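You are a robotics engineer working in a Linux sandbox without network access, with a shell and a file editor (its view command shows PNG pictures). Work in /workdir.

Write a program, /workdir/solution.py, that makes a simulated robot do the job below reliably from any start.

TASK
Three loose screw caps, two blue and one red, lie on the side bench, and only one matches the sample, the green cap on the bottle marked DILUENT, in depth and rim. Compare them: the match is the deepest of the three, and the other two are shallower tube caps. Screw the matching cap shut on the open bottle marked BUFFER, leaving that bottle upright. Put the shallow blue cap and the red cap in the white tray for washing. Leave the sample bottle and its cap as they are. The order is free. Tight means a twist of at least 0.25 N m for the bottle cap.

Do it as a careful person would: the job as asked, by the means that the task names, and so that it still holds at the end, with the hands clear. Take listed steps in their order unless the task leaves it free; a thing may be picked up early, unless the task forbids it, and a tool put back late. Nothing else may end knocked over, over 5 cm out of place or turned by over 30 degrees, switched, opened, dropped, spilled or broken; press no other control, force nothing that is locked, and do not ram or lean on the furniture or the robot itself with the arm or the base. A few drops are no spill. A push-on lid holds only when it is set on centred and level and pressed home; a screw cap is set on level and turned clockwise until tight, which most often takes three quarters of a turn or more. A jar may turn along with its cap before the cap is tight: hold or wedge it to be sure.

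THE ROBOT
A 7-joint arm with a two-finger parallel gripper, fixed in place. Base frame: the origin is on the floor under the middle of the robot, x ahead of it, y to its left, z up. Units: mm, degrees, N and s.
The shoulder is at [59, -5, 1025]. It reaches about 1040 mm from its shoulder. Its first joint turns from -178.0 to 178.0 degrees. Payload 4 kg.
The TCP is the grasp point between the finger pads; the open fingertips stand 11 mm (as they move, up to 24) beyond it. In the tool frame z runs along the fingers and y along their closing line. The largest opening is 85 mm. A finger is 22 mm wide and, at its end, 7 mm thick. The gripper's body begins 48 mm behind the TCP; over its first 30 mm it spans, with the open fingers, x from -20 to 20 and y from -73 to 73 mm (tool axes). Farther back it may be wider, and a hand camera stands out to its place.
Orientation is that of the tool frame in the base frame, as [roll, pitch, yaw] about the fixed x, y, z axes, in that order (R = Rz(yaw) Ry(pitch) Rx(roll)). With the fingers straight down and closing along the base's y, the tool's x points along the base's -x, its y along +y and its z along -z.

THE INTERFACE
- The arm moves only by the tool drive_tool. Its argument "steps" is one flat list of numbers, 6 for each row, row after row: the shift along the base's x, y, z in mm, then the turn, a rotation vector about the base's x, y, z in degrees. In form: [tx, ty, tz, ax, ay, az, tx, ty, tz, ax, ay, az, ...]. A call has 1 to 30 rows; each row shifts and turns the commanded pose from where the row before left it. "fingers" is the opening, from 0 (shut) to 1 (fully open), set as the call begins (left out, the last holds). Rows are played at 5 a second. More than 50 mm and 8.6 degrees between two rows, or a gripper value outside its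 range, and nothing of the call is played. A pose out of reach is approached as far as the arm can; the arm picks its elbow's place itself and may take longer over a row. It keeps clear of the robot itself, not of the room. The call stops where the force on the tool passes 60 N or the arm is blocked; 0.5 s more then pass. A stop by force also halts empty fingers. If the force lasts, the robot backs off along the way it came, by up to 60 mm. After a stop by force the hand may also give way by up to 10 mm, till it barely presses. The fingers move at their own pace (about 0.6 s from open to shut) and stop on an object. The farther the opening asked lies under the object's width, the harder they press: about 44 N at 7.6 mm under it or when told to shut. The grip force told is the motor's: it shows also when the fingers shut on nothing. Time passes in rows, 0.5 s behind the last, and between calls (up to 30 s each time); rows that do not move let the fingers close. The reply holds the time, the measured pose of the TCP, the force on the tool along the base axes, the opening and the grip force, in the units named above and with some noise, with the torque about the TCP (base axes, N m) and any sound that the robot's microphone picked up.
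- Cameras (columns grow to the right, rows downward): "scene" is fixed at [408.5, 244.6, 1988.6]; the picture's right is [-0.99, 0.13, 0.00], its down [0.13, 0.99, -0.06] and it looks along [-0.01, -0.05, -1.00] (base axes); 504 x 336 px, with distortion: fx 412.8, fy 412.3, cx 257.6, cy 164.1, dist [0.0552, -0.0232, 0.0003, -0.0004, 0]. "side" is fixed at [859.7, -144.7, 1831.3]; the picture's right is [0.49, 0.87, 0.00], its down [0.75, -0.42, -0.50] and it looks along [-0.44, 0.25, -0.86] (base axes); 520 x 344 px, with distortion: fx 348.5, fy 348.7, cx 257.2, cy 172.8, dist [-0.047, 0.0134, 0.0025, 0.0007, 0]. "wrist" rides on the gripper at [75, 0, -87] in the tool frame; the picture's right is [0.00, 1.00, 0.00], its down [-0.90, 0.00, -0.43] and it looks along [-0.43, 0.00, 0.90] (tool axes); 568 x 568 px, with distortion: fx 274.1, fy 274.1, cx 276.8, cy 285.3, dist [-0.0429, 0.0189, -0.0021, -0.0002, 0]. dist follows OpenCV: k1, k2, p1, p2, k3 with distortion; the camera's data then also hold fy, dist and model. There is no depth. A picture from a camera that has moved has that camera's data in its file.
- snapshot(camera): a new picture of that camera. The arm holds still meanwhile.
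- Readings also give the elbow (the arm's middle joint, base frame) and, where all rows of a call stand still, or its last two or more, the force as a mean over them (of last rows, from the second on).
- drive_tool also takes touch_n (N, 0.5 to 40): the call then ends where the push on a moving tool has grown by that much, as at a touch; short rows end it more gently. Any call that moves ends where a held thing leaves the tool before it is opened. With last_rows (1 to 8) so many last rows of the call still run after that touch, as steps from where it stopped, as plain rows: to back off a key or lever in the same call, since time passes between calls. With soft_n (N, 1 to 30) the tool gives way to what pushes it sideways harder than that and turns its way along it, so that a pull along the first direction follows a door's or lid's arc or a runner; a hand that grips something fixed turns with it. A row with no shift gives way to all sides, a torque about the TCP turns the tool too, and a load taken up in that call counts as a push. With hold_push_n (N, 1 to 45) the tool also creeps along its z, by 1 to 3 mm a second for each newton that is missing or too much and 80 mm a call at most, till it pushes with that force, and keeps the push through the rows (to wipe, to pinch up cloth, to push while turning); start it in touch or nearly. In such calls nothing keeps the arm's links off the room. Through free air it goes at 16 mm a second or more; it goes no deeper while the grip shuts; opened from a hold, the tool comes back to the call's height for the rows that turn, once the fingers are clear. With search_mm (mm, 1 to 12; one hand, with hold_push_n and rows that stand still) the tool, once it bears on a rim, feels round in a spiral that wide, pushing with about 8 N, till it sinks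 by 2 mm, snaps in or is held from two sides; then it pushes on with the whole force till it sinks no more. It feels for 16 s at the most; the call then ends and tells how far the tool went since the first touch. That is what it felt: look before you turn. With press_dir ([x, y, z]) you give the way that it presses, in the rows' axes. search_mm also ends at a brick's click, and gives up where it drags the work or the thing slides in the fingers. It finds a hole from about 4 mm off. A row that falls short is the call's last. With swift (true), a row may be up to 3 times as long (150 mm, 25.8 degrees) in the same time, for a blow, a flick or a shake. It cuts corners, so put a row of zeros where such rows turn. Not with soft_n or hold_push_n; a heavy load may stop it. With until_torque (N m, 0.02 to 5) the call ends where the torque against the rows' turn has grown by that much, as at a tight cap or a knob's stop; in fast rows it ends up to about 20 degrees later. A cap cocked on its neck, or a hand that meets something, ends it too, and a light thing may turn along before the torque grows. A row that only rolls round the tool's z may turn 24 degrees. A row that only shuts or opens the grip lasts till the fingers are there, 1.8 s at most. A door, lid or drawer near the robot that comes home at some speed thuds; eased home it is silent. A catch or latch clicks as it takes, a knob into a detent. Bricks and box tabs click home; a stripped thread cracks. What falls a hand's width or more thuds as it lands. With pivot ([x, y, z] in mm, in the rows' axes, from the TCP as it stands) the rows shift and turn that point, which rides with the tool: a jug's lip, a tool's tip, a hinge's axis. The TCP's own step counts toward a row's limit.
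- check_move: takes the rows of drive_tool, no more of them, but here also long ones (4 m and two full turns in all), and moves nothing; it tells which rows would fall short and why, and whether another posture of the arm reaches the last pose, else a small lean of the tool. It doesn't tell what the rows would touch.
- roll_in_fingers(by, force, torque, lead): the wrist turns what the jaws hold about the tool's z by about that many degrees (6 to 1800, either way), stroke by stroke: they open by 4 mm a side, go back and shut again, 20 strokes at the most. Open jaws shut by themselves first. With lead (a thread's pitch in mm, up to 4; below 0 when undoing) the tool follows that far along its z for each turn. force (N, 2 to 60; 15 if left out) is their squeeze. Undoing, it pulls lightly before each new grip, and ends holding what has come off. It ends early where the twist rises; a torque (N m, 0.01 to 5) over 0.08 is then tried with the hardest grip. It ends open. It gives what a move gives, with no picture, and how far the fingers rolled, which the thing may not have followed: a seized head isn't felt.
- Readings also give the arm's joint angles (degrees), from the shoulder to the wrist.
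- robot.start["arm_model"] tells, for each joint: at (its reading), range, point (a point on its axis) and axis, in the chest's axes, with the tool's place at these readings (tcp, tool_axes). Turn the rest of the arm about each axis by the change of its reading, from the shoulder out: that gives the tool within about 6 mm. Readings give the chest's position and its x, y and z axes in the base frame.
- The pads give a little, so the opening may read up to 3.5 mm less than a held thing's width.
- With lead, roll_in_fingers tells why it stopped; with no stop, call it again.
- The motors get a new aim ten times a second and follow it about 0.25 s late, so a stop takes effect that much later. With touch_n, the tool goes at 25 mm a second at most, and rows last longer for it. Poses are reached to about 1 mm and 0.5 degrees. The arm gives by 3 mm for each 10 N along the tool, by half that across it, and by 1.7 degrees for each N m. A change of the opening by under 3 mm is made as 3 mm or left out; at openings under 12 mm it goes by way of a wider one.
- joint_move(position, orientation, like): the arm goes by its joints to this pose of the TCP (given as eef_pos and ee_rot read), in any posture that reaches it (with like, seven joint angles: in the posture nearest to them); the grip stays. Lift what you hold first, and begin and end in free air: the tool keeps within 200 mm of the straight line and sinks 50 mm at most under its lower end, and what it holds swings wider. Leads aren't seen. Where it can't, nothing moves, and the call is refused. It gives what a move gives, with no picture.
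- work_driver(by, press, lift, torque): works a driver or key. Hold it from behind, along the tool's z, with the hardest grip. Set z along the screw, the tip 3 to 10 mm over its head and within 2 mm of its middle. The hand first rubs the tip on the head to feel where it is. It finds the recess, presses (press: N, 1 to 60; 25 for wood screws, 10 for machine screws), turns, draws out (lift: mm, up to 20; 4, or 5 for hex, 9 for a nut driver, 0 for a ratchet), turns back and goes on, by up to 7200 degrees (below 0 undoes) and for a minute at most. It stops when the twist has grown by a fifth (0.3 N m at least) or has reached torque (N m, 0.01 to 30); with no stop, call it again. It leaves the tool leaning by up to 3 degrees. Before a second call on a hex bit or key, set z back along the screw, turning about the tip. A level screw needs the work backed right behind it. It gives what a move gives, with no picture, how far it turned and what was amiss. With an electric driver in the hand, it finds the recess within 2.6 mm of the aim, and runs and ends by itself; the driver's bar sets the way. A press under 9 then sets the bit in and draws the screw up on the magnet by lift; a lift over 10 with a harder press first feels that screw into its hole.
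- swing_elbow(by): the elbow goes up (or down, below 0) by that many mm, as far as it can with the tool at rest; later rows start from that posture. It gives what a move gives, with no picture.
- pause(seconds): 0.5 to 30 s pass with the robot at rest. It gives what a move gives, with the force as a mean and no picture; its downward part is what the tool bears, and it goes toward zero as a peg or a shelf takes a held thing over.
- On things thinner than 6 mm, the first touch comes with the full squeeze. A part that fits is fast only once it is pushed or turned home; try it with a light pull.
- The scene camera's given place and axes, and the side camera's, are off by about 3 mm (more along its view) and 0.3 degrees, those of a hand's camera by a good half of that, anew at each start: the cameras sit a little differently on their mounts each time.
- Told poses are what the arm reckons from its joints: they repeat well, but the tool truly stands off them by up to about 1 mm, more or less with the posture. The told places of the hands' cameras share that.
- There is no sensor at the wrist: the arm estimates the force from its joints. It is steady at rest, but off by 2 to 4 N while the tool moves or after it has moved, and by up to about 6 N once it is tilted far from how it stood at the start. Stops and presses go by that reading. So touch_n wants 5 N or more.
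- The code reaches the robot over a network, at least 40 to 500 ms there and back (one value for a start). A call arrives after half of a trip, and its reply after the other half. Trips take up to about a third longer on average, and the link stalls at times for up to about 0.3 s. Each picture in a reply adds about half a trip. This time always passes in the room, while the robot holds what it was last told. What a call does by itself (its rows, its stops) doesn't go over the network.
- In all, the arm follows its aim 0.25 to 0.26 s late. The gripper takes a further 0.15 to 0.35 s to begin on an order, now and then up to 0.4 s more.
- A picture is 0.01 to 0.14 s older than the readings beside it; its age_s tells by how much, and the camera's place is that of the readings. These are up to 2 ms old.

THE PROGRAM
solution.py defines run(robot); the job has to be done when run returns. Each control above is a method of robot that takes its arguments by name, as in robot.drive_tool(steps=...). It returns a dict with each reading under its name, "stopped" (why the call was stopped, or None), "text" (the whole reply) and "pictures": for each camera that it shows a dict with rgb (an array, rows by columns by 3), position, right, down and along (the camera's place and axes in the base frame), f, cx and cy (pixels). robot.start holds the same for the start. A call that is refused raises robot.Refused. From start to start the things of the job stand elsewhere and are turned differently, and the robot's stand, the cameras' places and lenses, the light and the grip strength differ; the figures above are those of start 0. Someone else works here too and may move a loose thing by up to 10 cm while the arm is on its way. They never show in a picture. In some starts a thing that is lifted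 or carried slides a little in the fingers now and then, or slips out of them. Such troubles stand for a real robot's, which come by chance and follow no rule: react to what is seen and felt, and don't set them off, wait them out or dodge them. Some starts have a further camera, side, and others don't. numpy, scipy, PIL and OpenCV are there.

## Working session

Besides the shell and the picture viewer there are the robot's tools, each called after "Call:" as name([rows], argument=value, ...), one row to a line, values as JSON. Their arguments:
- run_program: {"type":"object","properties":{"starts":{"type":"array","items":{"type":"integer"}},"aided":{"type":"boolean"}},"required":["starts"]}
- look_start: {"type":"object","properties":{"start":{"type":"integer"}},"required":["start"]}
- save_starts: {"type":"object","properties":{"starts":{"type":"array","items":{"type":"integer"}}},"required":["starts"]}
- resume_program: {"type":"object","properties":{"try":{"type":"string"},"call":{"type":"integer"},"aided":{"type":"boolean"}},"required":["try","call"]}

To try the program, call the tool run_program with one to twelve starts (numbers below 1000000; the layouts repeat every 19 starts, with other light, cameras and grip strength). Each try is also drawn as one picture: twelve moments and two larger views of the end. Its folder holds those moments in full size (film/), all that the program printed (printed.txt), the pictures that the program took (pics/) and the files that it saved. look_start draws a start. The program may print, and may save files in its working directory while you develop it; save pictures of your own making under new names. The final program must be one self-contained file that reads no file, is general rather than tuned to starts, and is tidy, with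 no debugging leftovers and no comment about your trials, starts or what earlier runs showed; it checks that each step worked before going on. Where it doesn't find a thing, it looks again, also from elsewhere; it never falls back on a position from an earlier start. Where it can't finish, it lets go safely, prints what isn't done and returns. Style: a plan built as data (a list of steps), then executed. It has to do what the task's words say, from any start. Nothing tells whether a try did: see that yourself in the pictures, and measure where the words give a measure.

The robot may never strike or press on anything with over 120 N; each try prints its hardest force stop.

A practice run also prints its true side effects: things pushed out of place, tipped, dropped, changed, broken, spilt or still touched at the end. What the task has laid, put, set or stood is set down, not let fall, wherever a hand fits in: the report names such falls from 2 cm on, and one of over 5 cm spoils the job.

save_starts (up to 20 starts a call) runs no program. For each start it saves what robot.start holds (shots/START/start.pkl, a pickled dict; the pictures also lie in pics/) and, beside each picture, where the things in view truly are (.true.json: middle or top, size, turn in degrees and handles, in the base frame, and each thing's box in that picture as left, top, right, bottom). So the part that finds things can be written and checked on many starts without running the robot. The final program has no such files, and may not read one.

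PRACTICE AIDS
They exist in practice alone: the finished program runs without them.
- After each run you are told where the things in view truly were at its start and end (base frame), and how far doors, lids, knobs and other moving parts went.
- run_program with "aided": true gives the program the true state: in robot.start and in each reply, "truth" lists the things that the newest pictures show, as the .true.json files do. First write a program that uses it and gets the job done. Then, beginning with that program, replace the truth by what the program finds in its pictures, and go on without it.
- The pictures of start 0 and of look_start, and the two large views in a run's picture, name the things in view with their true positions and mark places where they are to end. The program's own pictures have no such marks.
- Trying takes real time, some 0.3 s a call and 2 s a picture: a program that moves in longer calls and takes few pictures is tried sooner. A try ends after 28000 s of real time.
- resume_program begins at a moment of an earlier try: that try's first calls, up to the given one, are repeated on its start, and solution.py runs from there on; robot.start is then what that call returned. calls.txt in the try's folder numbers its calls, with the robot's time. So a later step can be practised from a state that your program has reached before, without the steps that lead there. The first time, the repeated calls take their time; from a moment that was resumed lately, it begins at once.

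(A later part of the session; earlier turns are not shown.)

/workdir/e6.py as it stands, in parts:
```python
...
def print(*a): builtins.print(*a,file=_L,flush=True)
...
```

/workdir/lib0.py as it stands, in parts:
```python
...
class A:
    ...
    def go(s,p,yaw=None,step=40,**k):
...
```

```bash
cd /workdir; ls; cat lib0.py; cat e6.py; for k in 4 6 7 14; do echo == $k; cat runs/016_start$k/log.txt | cut -c1-200; done
```

```text
crop.py
e1.py
e2.py
e3.py
e4.py
e5.py
e6.py
e7.py
hand.py
lib0.py
mont.py
pics
runs
shots
solution.py
start0
summ.py
tile.py
v
import numpy as np, pickle, math
from scipy.spatial.transform import Rotation as Rot
def down(yaw): return Rot.from_euler('xyz',[180,0,yaw],degrees=True)
class A:
    def __init__(s,robot):
        s.r=robot; s.last=robot.start; s.truth={}; s.note(robot.start); s.n=0; s.pics=[]
    def note(s,r):
        if 'eef_pos' in r: s.last=r
        t=r.get('truth')
        if t:
            if isinstance(t,dict): t=t.get('things',t)
            s.tl=t
        return r
    def find(s,name,f=lambda t:True):
        return [t for t in s.tl if t['name']==name and f(t)]
    @property
    def p(s): return np.array(s.last['eef_pos'],float)
    @property
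    def R(s): return Rot.from_euler('xyz',s.last['ee_rot'],degrees=True)
    @property
    def yaw(s): m=s.R.as_matrix(); return math.degrees(math.atan2(m[1,0],m[0,0]))
    @property
    def j7(s): return s.last['joint angles'][6]
    def show(s,tag):
        l=s.last
        print(tag,'t',l['time_s'],l['eef_pos'],l['ee_rot'],'F',l['ft_force'],'M',l['moment'],'w',l['grip_width'],l['gripper_force'],'j7',s.j7,l['stopped'])
    def drive(s,rows,**k):
        return s.note(s.r.drive_tool(steps=[float(x) for r in rows for x in r],**k))
    def go(s,p,yaw=None,step=40,**k):
        p=np.array(p,float); d=p-s.p
        if yaw is None: yaw=s.yaw
        daz=math.degrees(math.atan2(p[1],p[0]-59)-math.atan2(s.p[1],s.p[0]-59))
        j=(s.j7+yaw-s.yaw-daz+180)%360-180
        dy=j-s.j7+daz
        lev=(down(s.yaw)*s.R.inv()).as_rotvec(degrees=True)
        n=int(max(1,math.ceil(np.linalg.norm(d)/step),math.ceil(abs(dy)/8)))
        rows=[[*(d/n),0,0,dy/n] for _ in range(n)]
        if np.linalg.norm(lev)>0.15: rows=[[0,0,0,*lev]]+rows
        for i in range(0,len(rows),30): s.drive(rows[i:i+30],**k)
        return s.last
    def snap(s,cam='wrist',tag=''):
        r=s.note(s.r.snapshot(camera=cam)); pic=r['pictures'][cam]
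        s.pics.append(dict(tag=tag,cam=cam,pic=pic,pos=s.last['eef_pos'],rot=s.last['ee_rot'],w=s.last['grip_width'],truth=r.get('truth')))
        return pic
    def save(s): pickle.dump(s.pics,open('pics.pkl','wb'))
import builtins
_L=open('log.txt','w')
def print(*a): builtins.print(*a,file=_L,flush=True)
KIND={(35,35,16):'cap',(36,36,12):'tube',(128,86,42):'tray'}
def upd(a,W):
    for t in a.tl:
        if 'size' not in t: continue
        c=np.array(t['centre'])
        if t['name']=='bottle cap':
            if 'dilu' in W and np.linalg.norm(c[:2]-W['dilu']['centre'][:2])<5: continue
            if c[2]==1028 and 'dilu' not in W: continue
            k='cap'
        elif t['name']=='tall tube cap':
            ks=[k for k in ('t0','t1') if k in W]
            k=min(ks,key=lambda k:np.linalg.norm(c-W[k]['centre'])) if ks else 't0'
            if W.get('held') in ('t0','t1'):
                o='t1' if W['held']=='t0' else 't0'
                k=o if np.linalg.norm(c-W[o]['centre'])<3 else W['held']
            if len(ks)==1 and np.linalg.norm(c-W[k]['centre'])>20: k='t1'
        else: k={'buffer bottle':'buff','diluent bottle':'dilu','reagent reservoir':'tray'}.get(t['name'])
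        if not k: continue
        if k in W and k!=W.get('held') and np.linalg.norm(c-W[k]['centre'])>3: print('   MOVED',k,W[k]['centre'],'->',t['centre'],t['yaw'],t['tilt'],'t',a.last['time_s'])
        W[k]=t
def run(robot):
    a=A(robot); W={}; upd(a,W)
    def snap(tag,cam='wrist'):
        a.snap(cam,tag); upd(a,W)
    def held(k):
        t=W[k]; d=a.R.inv().apply(np.array(t['centre'])-a.p); print('   held',k,d.round(1),'tilt',t['tilt'],'w',a.last['grip_width'],a.last['gripper_force'],a.last['stopped'])
    P=lambda k:np.array(W[k]['centre'][:2])
    az=lambda p:math.degrees(math.atan2(p[1],p[0]-59))
    a.go([*a.p[:2],1290])
    for i,t in enumerate(range(-15,76,15)):
        r=(400,520)[i%2]; a.go([59+r*math.cos(math.radians(t)),r*math.sin(math.radians(t)),1290],t); snap('survey')
    def yawfor(k):
        best=None; rel=P('t0')+P('t1')
        red=max((P('t0'),P('t1')),key=lambda p:p[1]) if 'plate' not in W else None
        if 'plate' not in W: W['plate']={'centre':[*(red+[21,70]),0]}
        obs=[(P('buff'),35),(P('dilu'),35)]+[(P('plate')+s*np.array([-.707,.707])+[8,8],15) for s in range(-55,146,20)]
        for y in range(-150,151,10):
            y=y+az(P(k)); x=np.array([math.cos(math.radians(y)),math.sin(math.radians(y))]); n=np.array([-x[1],x[0]])
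            pts=[P(k)+u*x+v*n for u,v in ((95,0),(60,0),(-50,0),(15,66),(-15,66),(15,-66),(-15,-66))]
            c=min(min(np.linalg.norm(q-o)-r for q in pts for o,r in obs),35)-abs(y-az(P(k)))*.01
            if best is None or c>best[0]: best=(c,y)
        return best[1]
    for k in ('cap','t0','t1'):
        for dy in (-90,90):
            a.go([*P(k),1075],az(P(k))+dy); snap('cap_'+k)
    for dy in (120,0,-120):
        a.go([*P('buff'),1100],az(P('buff'))+dy); snap('ring')
    def pick(k):
        for tr in range(3):
            a.go([*a.p[:2],1080]); a.go([*P(k),1080],yawfor(k),fingers=1); p=P(k); snap('above_'+k)
            if np.linalg.norm(p-P(k))>3: continue
            a.go([*P(k),975],fingers=52/85); snap('pre_'+k)
            if np.linalg.norm(p-P(k))>3: continue
            a.go([*P(k),935]); a.go([*P(k),926.5]); a.drive([[0]*6],fingers=0); W['held']=k; snap('grip'); held(k)
            a.go([*P(k),1080]); snap('lift'); held(k); return
    for k in ('t0','t1','cap'):
        pick(k)
        if k!='cap':
            y=W['tray']['yaw']; y=min((y,y+180,y-180),key=lambda v:abs(v-az(P('tray')))); s=(-24,24)[k=='t1']
            off=lambda:P('tray')+s*np.array([math.cos(math.radians(W['tray']['yaw'])),math.sin(math.radians(W['tray']['yaw']))])
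            a.go([*off(),1080],y); snap('tray'); held(k)
            if a.last['grip_width']<20: print('LOST'); snap('lost','scene'); a.show('x'); print(W[k]); a.drive([[0]*6],fingers=1); snap('lost'); W['held']=None; continue
            a.go([*off(),985]); snap('traylow'); held(k); a.go([*off(),940]); a.drive([[0,0,-1,0,0,0]]*25,touch_n=6); a.show('trayset')
            a.drive([[0]*6],fingers=44/85); a.go([*a.p[:2],1080]); snap('trayafter'); W['held']=None; print('   ',W[k]['centre'],W['tray']['centre'])
        else:
            a.go([*P('buff'),1085],az(P('buff'))+160); snap('hover'); held(k)
            if a.last['grip_width']<20: print('LOST'); snap('lost','scene'); a.show('x'); print(W[k]); a.drive([[0]*6],fingers=1); snap('lost'); continue
            for i in range(2): a.go([*(P('buff')+a.p[:2]-P('cap')),1072]); snap('hover2'); held(k)
            a.drive([[0,0,-1,0,0,0]]*30,touch_n=6); a.show('set'); snap('set')
            if a.p[2]<1054:
                rel=lambda:print('    rel',(W['cap']['yaw']-W['buff']['yaw'])%360,W['buff']['yaw'],W['buff']['centre'],W['cap']['centre'],W['cap']['tilt'])
                rel(); a.drive([[0,0,-3,0,0,0]]*2+[[0,0,-.085,0,0,-7.7]]*28); a.drive([[0,0,-.085,0,0,-7.7]]*8); a.show('run'); snap('run'); rel()
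                a.drive([[0,0,3,0,0,0]]*2); a.drive([[0]*6],fingers=50/85); a.go([*a.p[:2],1085]); a.go([*a.p[:2],1085]); snap('capped')
                p=[*P('cap'),1068]; a.go(p,a.yaw+150,fingers=22/85); a.go(p); snap('tips')
                a.drive([[0,0,-.8,0,0,0]]*20,touch_n=6); a.show('touch')
                for i in range(7):
                    e=52-a.last['ft_force'][2]
                    if abs(e)<2: break
                    d=np.clip(e*.45,-10,10); lev=(down(a.yaw)*a.R.inv()).as_rotvec(degrees=True)
                    a.drive([[0,0,-d/3,*(lev/3)]]*3,pivot=[0,0,-23])
                a.show('pressed')
                for i in range(6):
                    a.drive([[0,0,0,0,0,-3]]*3); a.show('tw')
                a.note(robot.pause(seconds=4)); a.show('rest'); snap('tight'); rel()
                for i in range(3): a.go([*a.p[:2],1085])
            a.drive([[0]*6],fingers=1); a.show('open'); a.go([*a.p[:2],1120]); snap('done'); print(W['cap'],W['buff'])
    a.save()
== 4
   held t0 [-0.4 -0.8 20.2] tilt 0 w 36.4 24.4 None
   held t0 [ 0.5 -1.  19.3] tilt 0 w 36.0 24.1 None
   held t0 [-0.3  0.1 19.2] tilt 0 w 36.0 24.1 None
   held t0 [ 0.5 -0.1 19.3] tilt 0 w 36.0 24.3 None
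trayset t 68.5 [393.2, 297.8, 1051.0] [179.9, -0.6, 49.4] F [0.8, 0.6, 0.5] M [-0.14, -0.07, 0.02] w 36.0 23.2 j7 -26.4 None
    [489.0, 214.0, 916.0] [289.0, 363.0, 921.0]
   held t1 [ 0.1  0.  20. ] tilt 0 w 36.4 24.6 None
   held t1 [ 0.2 -0.4 20.1] tilt 0 w 36.4 24.4 None
   held t1 [ 0.9 -0.4 19.5] tilt 1 w 36.4 24.9 None
   held t1 [ 0.9 -0.3 19.6] tilt 0 w 36.4 24.9 None
trayset t 94.7 [362.5, 303.4, 1038.1] [-179.5, -0.1, 31.0] F [0.3, 1.2, 0.0] M [-0.13, -0.23, 0.12] w 36.4 24.8 j7 -50.1 None
    [364.0, 305.0, 906.0] [289.0, 363.0, 921.0]
   held cap [ 0.2 -0.9 18.8] tilt 0 w 33.8 24.8 None
   MOVED t0 [487.0, 216.0, 915.0] -> [492.0, 209.0, 906.0] -172.0 180 t 108.0
   held cap [ 0.2 -1.  18.6] tilt 0 w 33.8 25.2 None
   held cap [ 0.3 -0.  19.1] tilt 0 w 33.8 24.9 None
   held cap [ 0.9 -0.2 18.2] tilt 0 w 33.8 24.9 None
   held cap [ 1.1  0.3 18.8] tilt 0 w 33.8 24.8 None
set t 120.0 [524.9, 248.8, 1052.0] [179.9, -0.4, 42.0] F [-0.1, 0.1, 0.9] M [-0.13, -0.11, 0.18] w 33.8 24.5 j7 -18.1 None
    rel 147.0 104.0 [555.0, 449.0, 966.0] [525.0, 250.0, 1033.0] 0
run t 126.5 [524.7, 246.4, 1044.0] [179.9, -0.1, -122.5] F [1.1, 0.6, -1.0] M [0.11, 0.04, 0.15] w 33.8 25.0 j7 -175.5 None
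    rel 339.0 104.0 [555.0, 449.0, 966.0] [524.0, 246.0, 1029.0] 0
touch t 141.6 [525.4, 246.0, 1051.8] [179.9, 0.1, 27.4] F [1.4, 1.4, 1.6] M [-0.09, 0.0, 0.28] w 22.0 0.0 j7 -36.0 None
pressed t 150.1 [525.8, 245.7, 982.8] [179.9, 0.0, 27.4] F [1.6, -0.1, 0.6] M [-0.02, 0.05, 0.28] w 22.0 0.0 j7 -40.0 None
tw t 151.4 [526.0, 245.7, 982.8] [179.9, 0.0, 18.7] F [1.9, 0.0, -0.1] M [-0.01, 0.26, 0.26] w 22.0 0.1 j7 -48.0 None
tw t 152.8 [526.0, 245.7, 982.8] [180.0, 0.1, 9.3] F [0.4, 0.6, 0.4] M [-0.07, -0.07, 0.2] w 22.0 0.0 j7 -56.5 None
tw t 154.0 [525.9, 245.4, 982.5] [180.0, 0.1, 0.8] F [0.0, 0.8, 0.0] M [-0.07, -0.23, 0.02] w 22.0 0.1 j7 -64.5 None
tw t 155.2 [525.8, 245.6, 982.3] [179.8, -0.2, -8.2] F [1.0, 0.1, -0.2] M [-0.07, -0.15, 0.15] w 22.0 0.1 j7 -72.9 None
tw t 156.4 [525.7, 245.5, 982.7] [179.8, 0.0, -17.5] F [1.4, 0.2, 0.2] M [0.12, 0.1, 0.19] w 22.0 0.0 j7 -81.1 None
tw t 157.6 [525.7, 245.6, 982.6] [179.8, 0.0, -26.3] F [1.3, 0.1, 0.6] M [0.02, -0.11, 0.11] w 22.0 0.0 j7 -89.0 None
rest t 162.3 [525.7, 245.5, 982.6] [179.8, 0.0, -26.3] F [1.2, 0.1, 0.6] M [0.03, -0.12, 0.11] w 22.0 0.0 j7 -89.0 None
    rel 341.0 104.0 [555.0, 449.0, 966.0] [525.0, 246.0, 908.0] 0
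open t 167.8 [525.4, 245.8, 1084.9] [179.8, 0.0, -26.3] F [0.4, -0.2, 0.9] M [-0.11, -0.27, 0.01] w 85.3 0.0 j7 -84.2 None
{'name': 'bottle cap', 'centre': [525.0, 246.0, 908.0], 'size': [35.0, 35.0, 16.0], 'yaw': 85.0, 'tilt': 0, 'foot_top_z': [900.0, 916.0]} {'name': 'buffer bottle', 'centre': [555.0, 449.0, 966.0], 'si
== 6
   held t0 [ 0.1  0.3 19.9] tilt 0 w 36.5 37.9 None
   held t0 [-0.4 -0.3 20. ] tilt 0 w 36.5 38.0 None
   held t0 [-0.1 -0.1 19.6] tilt 0 w 36.5 37.8 None
   held t0 [-0.9  0.6 19.8] tilt 1 w 36.5 37.5 None
trayset t 87.7 [368.3, 539.0, 930.0] [-179.7, 0.0, 30.0] F [-0.6, 0.9, 0.3] M [-0.17, 0.05, -0.03] w 36.5 37.5 j7 -40.3 stopped in row 15: the force on the tool changed by as much as was asked; the co
    [368.0, 539.0, 910.0] [347.0, 527.0, 921.0]
   held t1 [-0.1 -0.  20.8] tilt 0 w 36.5 37.6 None
   held t1 [ 0.2  0.  20.9] tilt 0 w 36.5 38.0 None
   held t1 [-1.4  0.6 20.4] tilt 0 w 36.5 37.5 None
   held t1 [-0.1  0.3 20.2] tilt 0 w 36.5 37.4 None
trayset t 121.1 [327.0, 515.6, 930.6] [-180.0, -0.1, 29.8] F [0.4, 0.2, 0.5] M [0.03, 0.2, 0.04] w 36.5 37.7 j7 -58.9 stopped in row 15: the force on the tool changed by as much as was asked; the comm
    [327.0, 515.0, 910.0] [347.0, 527.0, 921.0]
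   held cap [ 1.2  0.1 18.8] tilt 0 w 34.0 37.7 None
   held cap [ 0.6  0.2 19.4] tilt 0 w 34.0 37.4 None
   held cap [ 1.   0.  18.8] tilt 1 w 34.0 37.8 None
   held cap [ 1.1 -0.2 19. ] tilt 1 w 34.0 37.8 None
   held cap [ 0.6 -0.3 18.8] tilt 1 w 34.0 37.7 None
set t 154.9 [572.4, 386.2, 1048.0] [179.6, -0.4, 114.4] F [-0.5, 0.6, 0.7] M [-0.16, 0.05, -0.08] w 34.0 37.9 j7 66.6 None
    rel 109.0 -147.0 [591.0, 508.0, 966.0] [572.0, 387.0, 1029.0] 1
run t 166.2 [572.2, 386.4, 1037.9] [179.5, -0.1, -154.5] F [-0.3, 1.1, -0.9] M [-0.16, 0.07, 0.0] w 34.0 38.2 j7 -175.3 None
    rel 200.0 -147.0 [591.0, 508.0, 966.0] [571.0, 386.0, 1019.0] 1
touch t 183.9 [569.9, 385.4, 1051.8] [-179.7, -0.3, -4.5] F [-1.1, 0.2, 0.9] M [-0.02, 0.04, 0.06] w 21.9 0.1 j7 -27.0 None
pressed t 194.2 [570.2, 385.1, 982.5] [-179.6, 0.2, -4.5] F [-0.5, 0.4, -0.3] M [-0.08, 0.16, -0.07] w 21.9 0.1 j7 -18.4 None
tw t 195.6 [570.5, 385.1, 982.0] [-179.6, 0.2, -13.5] F [-0.6, -0.5, -0.4] M [0.07, 0.05, -0.02] w 21.9 0.0 j7 -26.9 None
tw t 197.0 [570.1, 385.8, 982.9] [-179.6, 0.3, -22.4] F [-0.2, 0.8, -0.3] M [-0.13, 0.17, 0.01] w 21.9 0.1 j7 -35.9 None
tw t 198.5 [570.2, 385.7, 982.5] [-179.6, 0.3, -31.3] F [-1.0, 0.1, -0.2] M [-0.12, -0.05, 0.0] w 21.9 0.1 j7 -44.6 None
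tw t 199.9 [570.2, 385.7, 982.5] [-179.5, 0.3, -40.3] F [-0.5, 0.7, -0.3] M [-0.08, 0.17, 0.09] w 21.9 0.1 j7 -53.6 None
tw t 201.3 [570.1, 385.4, 982.3] [-179.5, 0.3, -49.5] F [-0.2, 0.9, 0.3] M [-0.24, 0.04, -0.1] w 21.9 0.0 j7 -62.3 None
tw t 202.7 [570.2, 385.4, 982.4] [-179.5, 0.3, -58.3] F [-0.5, -0.5, -0.1] M [0.13, 0.07, 0.0] w 21.9 0.0 j7 -71.1 None
rest t 207.6 [570.2, 385.3, 982.4] [-179.5, 0.4, -58.2] F [-0.5, -0.5, 0.1] M [0.14, 0.07, 0.01] w 21.9 0.0 j7 -71.0 None
    rel 199.0 -147.0 [591.0, 508.0, 966.0] [570.0, 385.0, 908.0] 0
open t 215.0 [569.4, 385.0, 1079.4] [-179.9, -0.1, -58.3] F [-0.2, -0.3, -0.2] M [0.14, 0.17, -0.1] w 85.3 0.1 j7 -92.8 None
{'name': 'bottle cap', 'centre': [570.0, 385.0, 908.0], 'size': [35.0, 35.0, 16.0], 'yaw': 52.0, 'tilt': 0, 'foot_top_z': [900.0, 916.0]} {'name': 'buffer bottle', 'centre': [591.0, 508.0, 966.0], 'si
== 7
   held t0 [-0.  -0.6 20.7] tilt 1 w 36.0 37.0 None
   held t0 [-0.4 -1.1 20. ] tilt 1 w 36.0 36.6 None
   held t0 [-0.7 -0.7 20.1] tilt 0 w 36.0 37.0 None
   held t0 [ 0.5 -0.2 20. ] tilt 0 w 36.0 36.3 None
trayset t 82.0 [197.1, 300.5, 987.4] [178.5, -1.6, 119.0] F [-0.6, -0.9, -2.0] M [0.28, 0.23, 0.03] w 36.0 37.2 j7 28.0 None
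    [197.0, 300.0, 910.0] [204.0, 277.0, 921.0]
   held t1 [-0.1  0.1 20.3] tilt 0 w 36.0 36.6 None
   held t1 [-0.6  0.5 20.6] tilt 1 w 36.0 36.8 None
   held t1 [ 0.4 -0.3 20.1] tilt 1 w 36.0 37.1 None
   held t1 [ 0.9  0.5 20.5] tilt 0 w 36.0 36.4 None
trayset t 115.6 [216.4, 256.1, 930.5] [-179.6, -0.1, 120.1] F [0.0, -0.3, 3.4] M [0.04, 0.1, 0.32] w 36.0 36.6 j7 12.3 stopped in row 10: the force on the tool changed by as much as was asked; the com
    [216.0, 257.0, 910.0] [204.0, 277.0, 921.0]
   held cap [-0.9 -0.1 18.5] tilt 0 w 34.3 37.1 None
   held cap [-0.6 -1.  19.1] tilt 0 w 34.3 36.6 None
   held cap [-1.   0.2 18.5] tilt 0 w 34.3 37.1 None
   held cap [-0.6 -0.6 19.1] tilt 0 w 34.3 36.5 None
   held cap [-0.4 -0.2 19. ] tilt 0 w 34.3 36.5 None
set t 145.8 [478.0, 270.4, 1053.0] [-179.8, -0.3, 95.3] F [1.5, -1.9, 0.7] M [0.34, 0.34, 0.24] w 34.3 36.7 j7 25.1 None
    rel 184.0 125.0 [517.0, 431.0, 966.0] [478.0, 270.0, 1035.0] 0
run t 154.1 [477.4, 267.6, 1043.8] [-179.9, 0.1, -115.9] F [-0.3, -1.5, -0.8] M [0.12, 0.19, 0.23] w 34.3 36.7 j7 -175.5 None
    rel 333.0 125.0 [517.0, 431.0, 966.0] [477.0, 268.0, 1026.0] 0
touch t 170.4 [483.5, 252.9, 1052.2] [179.9, 0.1, 34.2] F [0.8, -1.2, 0.9] M [0.09, 0.57, 0.15] w 22.3 0.0 j7 -35.7 None
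pressed t 179.9 [483.7, 252.6, 983.1] [179.9, 0.1, 34.2] F [0.3, 0.3, -0.9] M [-0.04, 0.43, 0.09] w 22.3 0.1 j7 -39.5 None
tw t 181.2 [483.7, 252.6, 983.5] [-179.5, 0.0, 25.1] F [-1.2, -0.2, -1.1] M [0.1, 0.07, 0.17] w 22.3 0.0 j7 -47.4 None
tw t 182.6 [483.8, 252.2, 982.9] [-179.6, 0.1, 16.1] F [0.3, 0.1, 0.0] M [0.04, 0.36, 0.18] w 22.3 0.0 j7 -55.3 None
tw t 183.9 [484.2, 252.4, 983.2] [-179.6, 0.0, 7.4] F [0.2, -1.1, 1.3] M [0.3, 0.44, 0.01] w 22.3 0.2 j7 -63.5 None
tw t 185.3 [484.0, 252.2, 983.5] [-179.7, 0.1, -1.8] F [1.0, 0.4, 1.1] M [-0.01, 0.26, 0.14] w 22.3 0.0 j7 -71.4 None
tw t 186.6 [483.8, 252.1, 982.9] [-179.7, 0.2, -11.0] F [2.7, 1.1, 0.6] M [-0.17, 0.61, 0.23] w 22.3 0.1 j7 -79.4 None
tw t 188.0 [484.1, 252.2, 983.0] [-179.7, 0.2, -19.7] F [0.2, -1.8, 0.4] M [0.18, 0.39, 0.13] w 22.3 0.2 j7 -87.0 None
rest t 192.8 [484.2, 252.2, 982.9] [-179.7, 0.2, -19.6] F [0.2, -1.9, 0.5] M [0.19, 0.37, 0.13] w 22.3 0.2 j7 -86.9 None
    rel 331.0 125.0 [517.0, 431.0, 966.0] [484.0, 252.0, 908.0] 0
open t 198.9 [483.8, 252.5, 1084.1] [179.9, 0.3, -19.7] F [-0.3, -0.8, 0.2] M [0.16, 0.12, 0.04] w 85.2 0.1 j7 -81.1 None
{'name': 'bottle cap', 'centre': [484.0, 252.0, 908.0], 'size': [35.0, 35.0, 16.0], 'yaw': 96.0, 'tilt': 0, 'foot_top_z': [900.0, 916.0]} {'name': 'buffer bottle', 'centre': [517.0, 431.0, 966.0], 'si
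== 14
   held t0 [ 1.1 -0.7 20.4] tilt 0 w 36.4 31.5 None
   held t0 [ 1.1 -0.3 20.1] tilt 0 w 36.4 31.8 None
   held t0 [ 0.8  0.3 20.6] tilt 0 w 36.4 32.1 None
   held t0 [ 1.3 -0.6 20.2] tilt 0 w 36.4 31.9 None
trayset t 74.6 [255.9, 308.7, 930.3] [-180.0, 0.1, 75.9] F [-1.3, 0.6, 3.1] M [-0.2, -0.2, 0.03] w 36.4 31.6 j7 -0.4 stopped in row 13: the force on the tool changed by as much as was asked; the comma
    [256.0, 310.0, 910.0] [261.0, 332.0, 921.0]
   held t1 [ 0.   0.2 20.9] tilt 0 w 36.0 31.4 None
   held t1 [ 0.1  0.5 21.4] tilt 1 w 36.0 32.1 None
   held t1 [ 1.4  0.3 20.3] tilt 0 w 36.0 31.6 None
   held t1 [ 1.1 -0.2 20.8] tilt 0 w 36.0 31.5 None
trayset t 101.1 [267.3, 355.3, 930.9] [-179.8, 0.1, 76.1] F [-0.7, 0.4, 0.9] M [-0.18, -0.17, 0.04] w 36.0 31.5 j7 -5.1 stopped in row 14: the force on the tool changed by as much as was asked; the co
    [267.0, 356.0, 910.0] [261.0, 332.0, 921.0]
   held cap [-0.5 -0.2 18.9] tilt 0 w 34.0 31.5 None
   held cap [-0.4 -0.1 18.5] tilt 0 w 34.0 31.9 None
   held cap [-1.   0.6 18.7] tilt 0 w 34.0 31.9 None
   held cap [-0.3  0.4 19. ] tilt 0 w 34.0 32.1 None
   held cap [-0.2  0.4 18.5] tilt 0 w 34.0 31.7 None
set t 127.1 [308.3, 176.9, 1059.6] [-179.8, 0.2, -164.8] F [-2.7, 0.6, 3.7] M [-0.22, -0.38, 0.17] w 34.0 31.8 j7 158.7 stopped in row 16: the force on the tool changed by as much as was asked; the co
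open t 128.9 [308.2, 176.9, 1059.6] [-179.8, 0.2, -164.8] F [-2.8, 0.8, 2.9] M [-0.23, -0.42, 0.16] w 85.2 0.0 j7 158.7 None
{'name': 'bottle cap', 'centre': [308.0, 177.0, 1031.0], 'size': [35.0, 35.0, 16.0], 'yaw': 93.0, 'tilt': 0, 'foot_top_z': [1023.0, 1039.0]} {'name': 'buffer bottle', 'centre': [308.0, 177.0, 966.0], 
```

```bash
cd /workdir; ls runs/016_start4; cat runs/016_start4/calls.txt | cut -c1-260 | sed -n 35,110p
```

```text
calls.txt
film
film.png
log.txt
pics
pics.pkl
printed.txt
solution.py
35 49.7 s drive_tool
36 49.8 s snapshot
37 51.2 s drive_tool
38 51.4 s snapshot
39 52.6 s drive_tool
40 53.6 s drive_tool
41 55.5 s drive_tool
42 55.6 s snapshot
43 57.4 s drive_tool
44 57.5 s snapshot
45 60.4 s drive_tool
46 60.5 s snapshot
47 61.5 s drive_tool
48 61.7 s snapshot
49 62.8 s drive_tool
50 68.5 s drive_tool
51 69.7 s drive_tool
52 70.9 s drive_tool
53 71.0 s snapshot
54 72.1 s drive_tool
55 76.3 s drive_tool
56 76.5 s snapshot
57 77.8 s drive_tool
58 77.9 s snapshot
59 79.0 s drive_tool
60 79.8 s drive_tool
61 81.2 s drive_tool
62 81.3 s snapshot
63 82.8 s drive_tool
64 83.0 s snapshot
65 86.6 s drive_tool
66 86.7 s snapshot
67 87.8 s drive_tool
68 88.0 s snapshot
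69 89.0 s drive_tool
70 94.7 s drive_tool
71 95.9 s drive_tool
72 97.2 s drive_tool
73 97.3 s snapshot
74 98.5 s drive_tool
75 100.3 s drive_tool
76 100.4 s snapshot
77 102.0 s drive_tool
78 102.1 s snapshot
79 103.1 s drive_tool
80 103.9 s drive_tool
81 105.7 s drive_tool
82 105.8 s snapshot
83 108.0 s drive_tool
84 108.1 s snapshot
85 109.7 s drive_tool
86 109.9 s snapshot
87 111.7 s drive_tool
88 111.9 s snapshot
89 113.0 s drive_tool
90 113.2 s snapshot
91 120.0 s drive_tool
92 120.2 s snapshot
93 125.7 s drive_tool
94 126.5 s drive_tool
95 126.6 s snapshot
96 127.6 s drive_tool
97 128.7 s drive_tool
98 129.7 s drive_tool
99 131.1 s drive_tool
100 131.2 s snapshot
101 135.9 s drive_tool
102 136.8 s drive_tool
103 136.9 s snapshot
104 141.6 s drive_tool
105 142.8 s drive_tool
106 144.0 s drive_tool
107 145.3 s drive_tool
108 146.5 s drive_tool
109 147.7 s drive_tool
110 148.9 s drive_tool
```

```bash
cd /workdir; python -c "
import pickle
for k in (4,6,7,14):
    P=pickle.load(open(f'runs/016_start{k}/pics.pkl','rb'))
    print('==',k)
    for p in P: print(p['tag'],p['pos'],p['rot'],p['w'])
" | head -120
```

```text
== 4
survey [398.8, -20.7, 1279.8] [179.7, 0.2, 113.7] 85.3
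survey [410.2, -18.8, 1279.2] [179.7, 0.3, 106.2] 85.3
survey [415.7, 0.5, 1278.5] [179.4, 0.0, 90.8] 85.3
survey [419.0, 12.2, 1277.0] [179.4, 0.0, 88.4] 85.3
survey [396.1, 90.9, 1278.5] [179.8, -0.4, 75.8] 85.3
survey [385.5, 138.7, 1277.1] [179.4, -0.2, 73.4] 85.3
survey [318.8, 211.7, 1278.8] [179.8, -0.3, 74.3] 85.3
cap_cap [517.4, 219.1, 1075.0] [-179.9, -0.1, -64.8] 85.3
cap_cap [515.3, 218.5, 1075.0] [-179.9, -0.2, 115.9] 85.3
cap_t0 [627.4, 78.8, 1075.4] [180.0, 0.2, -82.2] 85.3
cap_t0 [629.6, 78.0, 1075.8] [-180.0, -0.3, 97.6] 85.3
cap_t1 [629.9, 170.8, 1075.7] [-179.8, 0.1, -43.6] 85.3
cap_t1 [630.2, 169.8, 1075.4] [-179.8, 0.0, -32.3] 85.3
ring [630.4, 170.7, 1075.9] [-179.7, 0.0, -31.8] 85.3
ring [630.5, 169.1, 1075.9] [-179.7, 0.0, -31.8] 85.3
ring [630.7, 168.6, 1076.0] [-179.7, 0.0, -31.8] 85.3
above_t0 [629.2, 77.2, 1080.5] [-180.0, 0.2, 7.9] 85.3
pre_t0 [628.1, 78.1, 974.3] [179.8, 0.3, 7.8] 51.8
grip [629.6, 78.3, 926.2] [179.9, 0.2, 7.7] 36.4
lift [628.6, 78.8, 1080.3] [-179.6, -0.1, 7.7] 36.0
tray [395.0, 295.3, 1080.2] [179.8, -0.1, 49.9] 36.0
traylow [393.8, 296.5, 1078.3] [-179.7, 0.0, 49.8] 36.0
trayafter [393.1, 296.6, 1079.4] [-179.7, -0.1, 49.3] 43.9
above_t1 [587.5, 208.1, 1080.5] [180.0, 0.0, -75.2] 85.3
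pre_t1 [628.7, 191.2, 975.1] [179.9, 0.0, -75.1] 52.6
grip [629.0, 191.1, 926.0] [-180.0, 0.0, -75.1] 36.4
lift [629.5, 190.0, 1047.1] [-179.9, 0.1, -75.1] 36.4
tray [367.5, 302.0, 1071.5] [-179.5, -0.1, 31.0] 36.4
traylow [367.3, 302.2, 1070.6] [-180.0, -0.3, 31.0] 36.4
trayafter [363.6, 302.6, 1072.2] [-179.9, -0.4, 30.4] 44.3
above_cap [516.2, 218.7, 1079.9] [-179.7, -0.1, 15.8] 85.0
pre_cap [515.6, 218.8, 975.4] [179.9, -0.1, 15.8] 51.8
grip [516.0, 219.1, 926.8] [180.0, -0.1, 15.8] 33.8
lift [517.0, 219.0, 1079.6] [180.0, -0.1, 15.8] 33.8
hover [523.7, 251.7, 1081.1] [180.0, -0.5, 42.6] 33.8
hover2 [523.5, 250.1, 1081.2] [-179.6, -0.3, 42.5] 33.8
hover2 [524.9, 249.4, 1081.8] [179.9, -0.4, 42.0] 33.8
set [524.9, 248.8, 1052.0] [179.9, -0.4, 42.0] 33.8
run [524.7, 246.4, 1044.0] [179.9, -0.1, -122.5] 33.8
capped [523.3, 243.1, 1084.8] [-180.0, 0.2, -122.1] 50.0
tips [525.6, 245.5, 1067.7] [180.0, 0.0, 27.3] 22.0
tight [525.7, 245.5, 982.6] [179.8, 0.0, -26.3] 22.0
done [525.4, 244.6, 1099.1] [-179.6, -0.1, -26.8] 85.3
== 6
survey [396.1, 4.6, 1280.6] [179.6, 0.3, 113.6] 85.3
survey [408.0, 4.5, 1278.7] [179.5, 0.4, 106.3] 85.3
survey [411.9, 17.1, 1277.9] [179.5, 0.0, 94.6] 85.3
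survey [418.7, 35.2, 1275.7] [179.5, -0.1, 89.7] 85.3
survey [396.7, 105.7, 1277.8] [179.5, -0.4, 77.0] 85.3
survey [389.3, 134.3, 1276.4] [179.5, -0.1, 75.6] 85.3
survey [287.9, 245.5, 1279.9] [179.8, -0.5, 75.5] 85.3
cap_cap [551.3, 254.2, 1074.7] [-180.0, 0.2, -62.8] 85.3
cap_cap [551.4, 254.7, 1074.5] [-179.9, -0.3, 117.5] 85.3
cap_t0 [663.9, 112.2, 1074.7] [-180.0, 0.1, -79.6] 85.3
cap_t0 [664.1, 112.1, 1074.9] [179.9, 0.1, 100.4] 85.3
cap_t1 [662.4, 226.1, 1074.1] [-179.7, 0.2, -69.4] 85.3
cap_t1 [663.4, 225.4, 1072.1] [179.7, 0.2, 110.4] 85.3
ring [655.7, 248.2, 1073.8] [179.3, 0.5, 114.9] 85.3
ring [654.4, 247.1, 1073.0] [179.7, 0.0, 114.9] 85.3
ring [648.6, 263.3, 1073.3] [179.6, -0.4, 102.8] 85.3
above_t0 [664.5, 112.3, 1081.0] [-179.9, 0.2, 10.8] 85.3
pre_t0 [665.5, 112.7, 975.6] [179.8, 0.0, 10.8] 52.4
grip [664.8, 113.2, 925.9] [-179.7, -0.2, 10.8] 36.5
lift [664.5, 112.8, 1080.0] [-180.0, 0.1, 10.8] 36.5
tray [368.2, 539.0, 1079.6] [-180.0, 0.3, 30.0] 36.5
traylow [368.4, 539.0, 985.8] [179.9, -0.2, 30.0] 36.5
trayafter [367.5, 539.0, 1080.1] [-180.0, 0.2, 30.0] 44.0
above_t1 [658.7, 231.8, 1077.7] [-179.5, 0.1, -97.0] 85.3
pre_t1 [664.3, 226.7, 975.9] [-179.8, -0.1, -97.0] 52.4
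grip [664.9, 225.9, 926.8] [-179.8, -0.1, -97.0] 36.5
lift [664.1, 226.2, 1066.9] [179.9, 0.1, -97.0] 36.5
tray [326.9, 516.2, 1079.4] [180.0, 0.0, 30.0] 36.5
traylow [325.9, 514.3, 985.2] [180.0, -0.1, 29.9] 36.5
trayafter [327.5, 515.2, 1079.6] [179.9, 0.1, 29.9] 44.0
above_cap [550.6, 255.2, 1080.6] [-179.8, 0.2, 17.7] 85.3
pre_cap [550.1, 254.3, 973.9] [179.9, 0.2, 17.5] 52.1
grip [550.9, 254.7, 926.8] [-179.9, 0.1, 17.6] 34.0
lift [552.3, 255.9, 1080.4] [-179.7, -0.3, 17.6] 34.0
hover [572.2, 386.0, 1080.8] [179.3, 0.0, 114.4] 34.0
hover2 [572.4, 385.9, 1080.0] [179.2, -0.1, 114.4] 34.0
hover2 [572.5, 386.4, 1077.8] [179.6, -0.4, 114.4] 34.0
set [572.4, 386.2, 1048.0] [179.6, -0.4, 114.4] 34.0
run [572.2, 386.4, 1037.9] [179.5, -0.1, -154.5] 34.0
capped [570.0, 384.0, 1046.8] [-179.8, 0.0, -154.5] 50.0
tips [569.9, 385.3, 1067.7] [-179.7, -0.3, -4.5] 21.9
tight [570.2, 385.3, 982.4] [-179.5, 0.4, -58.2] 21.9
done [569.2, 385.1, 1080.5] [-179.8, -0.1, -58.3] 85.3
== 7
survey [393.7, 12.5, 1281.2] [179.6, 0.0, 121.4] 85.2
survey [405.1, 11.8, 1279.3] [179.7, 0.1, 113.9] 85.2
survey [410.6, 25.8, 1278.3] [179.5, 0.4, 98.5] 85.2
survey [413.9, 34.6, 1277.2] [179.7, 0.0, 96.2] 85.2
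survey [389.1, 117.5, 1279.4] [179.6, -0.3, 79.0] 85.2
survey [382.8, 145.2, 1277.8] [179.5, -0.3, 77.6] 85.2
survey [317.3, 216.6, 1278.7] [179.5, -0.2, 77.1] 85.2
cap_cap [444.4, 148.2, 1075.0] [-179.8, -0.5, -69.2] 85.2
cap_cap [444.6, 147.8, 1075.1] [179.9, 0.2, 111.0] 85.2
cap_t0 [558.8, 7.0, 1075.2] [-179.8, 0.3, -89.0] 85.2
cap_t0 [559.1, 6.8, 1075.6] [179.8, 0.0, 90.9] 85.2
cap_t1 [559.3, 120.4, 1075.8] [-179.8, -0.1, -76.8] 85.2
cap_t1 [558.8, 120.9, 1075.7] [180.0, 0.0, 104.0] 85.2
ring [543.5, 238.3, 1085.0] [179.8, 0.0, 126.1] 85.2
ring [544.8, 238.3, 1086.0] [179.5, -0.3, 125.6] 85.2
ring [544.8, 236.8, 1085.8] [179.8, -0.1, 125.2] 85.2
above_t0 [559.1, 6.4, 1080.2] [-179.8, 0.1, 1.0] 85.2
pre_t0 [558.3, 7.0, 974.4] [-179.9, -0.3, 1.2] 52.1
grip [558.9, 6.4, 926.7] [-179.9, -0.4, 1.2] 36.0
lift [558.5, 6.8, 1080.0] [-179.8, 0.1, 1.2] 36.0
tray [192.2, 297.9, 1080.1] [179.8, 0.0, 119.9] 36.0
traylow [193.4, 296.4, 997.0] [179.6, -0.7, 119.8] 36.0
trayafter [198.4, 301.4, 1080.7] [178.4, -1.7, 119.0] 43.9
above_t1 [558.3, 121.2, 1079.0] [179.8, 0.4, -106.4] 85.2
pre_t1 [559.1, 119.6, 975.5] [-179.6, -0.2, -106.3] 52.3
grip [559.0, 119.8, 926.3] [-179.9, 0.2, -106.3] 36.0
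lift [558.3, 119.4, 1080.6] [-179.9, -0.3, -106.4] 36.0
tray [216.4, 256.7, 1080.1] [179.6, -0.1, 120.2] 36.0
traylow [216.0, 256.1, 985.5] [180.0, 0.2, 120.1] 36.0
trayafter [216.5, 255.7, 1080.2] [179.8, 0.0, 120.1] 43.9
above_cap [444.4, 149.4, 1079.6] [-179.7, 0.1, 10.9] 85.2Exception ignored on flushing sys.stdout:
BrokenPipeError: [Errno 32] Broken pipe
```

```bash
cd /workdir; python -c "
import pickle
for k in range(20):
    s=pickle.load(open(f'shots/{k}/start.pkl','rb'))
    print(k,s['eef_pos'],s['ee_rot'],s['joint angles'],s['elbow'])
s=pickle.load(open(f'shots/4/start.pkl','rb'))
print(s.keys()); print(s['arm_model'])
"
cat > e8.py <<'E'
def run(robot):
    a=A(robot)
    def sh(t): print(t,a.last['eef_pos'],a.last['ee_rot'],a.last['joint angles'],a.last['elbow'],a.last['ft_force'],a.last['stopped'])
    sh('start')
    a.go([*a.p[:2],1290]); sh('up'); print(a.last['text'])
    for i,t in enumerate(range(-15,46,15)):
        r=(400,520)[i%2]; a.go([59+r*math.cos(math.radians(t)),r*math.sin(math.radians(t)),1290],t); sh('s')
        if i==0: print(a.last['text'])
E
cat lib0.py e8.py > solution.py
```

```text
0 [362.0, -100.1, 1171.7] [180.0, -0.1, -179.9] [-11.1, 0.7, 7.6, 82.8, -0.1, 96.6, -161.1] [65.0, -5.9, 1446.0]
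1 [344.7, 150.6, 1208.0] [-180.0, 0.0, -180.0] [27.1, 2.2, -0.5, 74.5, 0.0, 103.3, 152.4] [77.0, 2.8, 1444.9]
2 [397.2, 231.1, 1143.9] [180.0, 0.0, 180.0] [25.9, 13.6, -11.4, 73.2, 2.6, 93.5, 143.2] [150.0, 38.2, 1433.8]
3 [338.8, 164.2, 1216.5] [180.0, 0.0, -180.0] [30.2, 2.7, -0.1, 72.4, 0.0, 104.9, 149.8] [80.1, 5.2, 1445.0]
4 [375.0, 21.7, 1144.6] [-179.8, 0.0, -179.9] [108.0, -24.6, 71.9, 89.8, 23.7, 97.7, 145.7] [122.1, -157.9, 1410.1]
5 [399.3, 228.5, 1144.1] [-179.9, 0.1, 180.0] [25.2, 13.6, -11.8, 73.2, 2.8, 93.5, 143.5] [151.0, 36.9, 1434.1]
6 [371.9, 60.0, 1144.1] [179.9, 0.1, 180.0] [-60.3, 18.5, -94.7, 86.6, 18.5, 94.6, 146.9] [112.0, -117.1, 1425.9]
7 [371.4, 62.6, 1169.3] [-180.0, 0.1, 180.0] [117.6, -25.0, 71.5, 84.8, 24.3, 102.4, 137.7] [148.9, -148.1, 1408.9]
8 [362.4, 101.9, 1144.2] [-180.0, 0.0, 180.0] [-52.6, 11.5, -84.8, 86.4, 11.4, 92.5, 148.4] [98.1, -68.0, 1437.9]
9 [390.3, 189.1, 1217.2] [180.0, 0.1, 179.8] [18.6, 11.5, -15.1, 62.5, 3.1, 106.3, 147.2] [139.0, 21.0, 1437.0]
10 [330.8, 178.1, 1203.2] [-180.0, 0.0, 180.0] [31.7, 2.4, -1.5, 75.2, 0.1, 102.4, 146.9] [77.9, 5.1, 1445.0]
11 [215.0, 308.7, 1183.8] [179.9, -0.1, -180.0] [64.6, 4.7, 1.8, 76.4, -0.3, 98.9, 117.2] [80.1, 29.1, 1443.9]
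12 [370.0, 241.2, 1144.1] [-180.0, 0.0, -180.0] [35.8, 10.9, -2.5, 76.4, 0.4, 92.8, 141.8] [127.1, 42.0, 1438.0]
13 [376.5, -2.1, 1213.2] [180.0, 0.1, -179.9] [108.9, -23.8, 72.3, 75.8, 24.2, 110.0, 150.7] [122.9, -151.9, 1411.9]
14 [170.6, 335.3, 1168.2] [-179.9, 0.0, -179.9] [72.0, 5.6, 0.6, 78.2, -0.1, 96.3, 108.6] [78.3, 37.1, 1444.1]
15 [370.3, -68.4, 1189.9] [179.9, 0.0, -180.0] [1.6, 0.7, 14.7, 79.4, -0.2, 99.9, -167.0] [67.0, -5.1, 1445.8]
16 [433.1, 154.6, 1172.9] [180.0, 0.0, -180.0] [-3.5, 16.1, -37.8, 67.6, 9.9, 99.4, 148.4] [171.9, -13.9, 1430.2]
17 [373.0, 47.9, 1188.2] [-180.0, 0.0, -179.9] [117.0, -25.7, 70.7, 81.1, 25.2, 106.3, 139.3] [149.1, -153.0, 1407.1]
18 [110.0, 359.7, 1144.3] [-180.0, 0.0, -179.9] [80.0, 6.7, -2.2, 81.3, 0.2, 92.0, 98.0] [73.9, 47.1, 1443.1]
19 [373.0, 49.5, 1144.0] [-180.0, 0.0, 180.0] [-61.7, 19.8, -96.1, 86.7, 19.7, 95.2, 147.1] [113.9, -126.0, 1422.8]
dict_keys(['stopped', 'text', 'time_s', 'eef_pos', 'ee_rot', 'ft_force', 'moment', 'grip_width', 'gripper_force', 'joint angles', 'elbow', 'chest position', 'chest axes', 'pictures', 'arm_model'])
{'at': [107.99, -24.63, 71.93, 89.81, 23.71, 97.65, 145.67], 'range': [[-175.0, 175.0], [-126.0, 126.0], [-175.0, 175.0], [2.0, 145.0], [-175.0, 175.0], [-117.0, 117.0], [-175.0, 175.0]], 'point': [[60.0, 0.0, -128.4], [65.1, 1.7, 0.0], [98.2, -79.8, 191.2], [121.7, -158.5, 385.0], [288.6, -37.1, 415.1], [375.1, 22.4, 429.1], [375.1, 22.1, 261.7]], 'axis': [[0.0, 0.0, 1.0], [-0.9511, -0.3088, 0.0], [-0.1287, 0.3964, -0.909], [-0.5618, 0.7262, 0.3962], [-0.8176, -0.5604, -0.1323], [-0.5651, 0.8251, -0.0026], [-0.0008, 0.0026, 1.0]], 'slides': [False, False, False, False, False, False, False], 'tcp': [375.2, 21.7, 119.6], 'tool_axes': [[-1.0, -0.0014, -0.0008], [-0.0014, 1.0, -0.0026], [0.0008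, -0.0026, -1.0]]}
```

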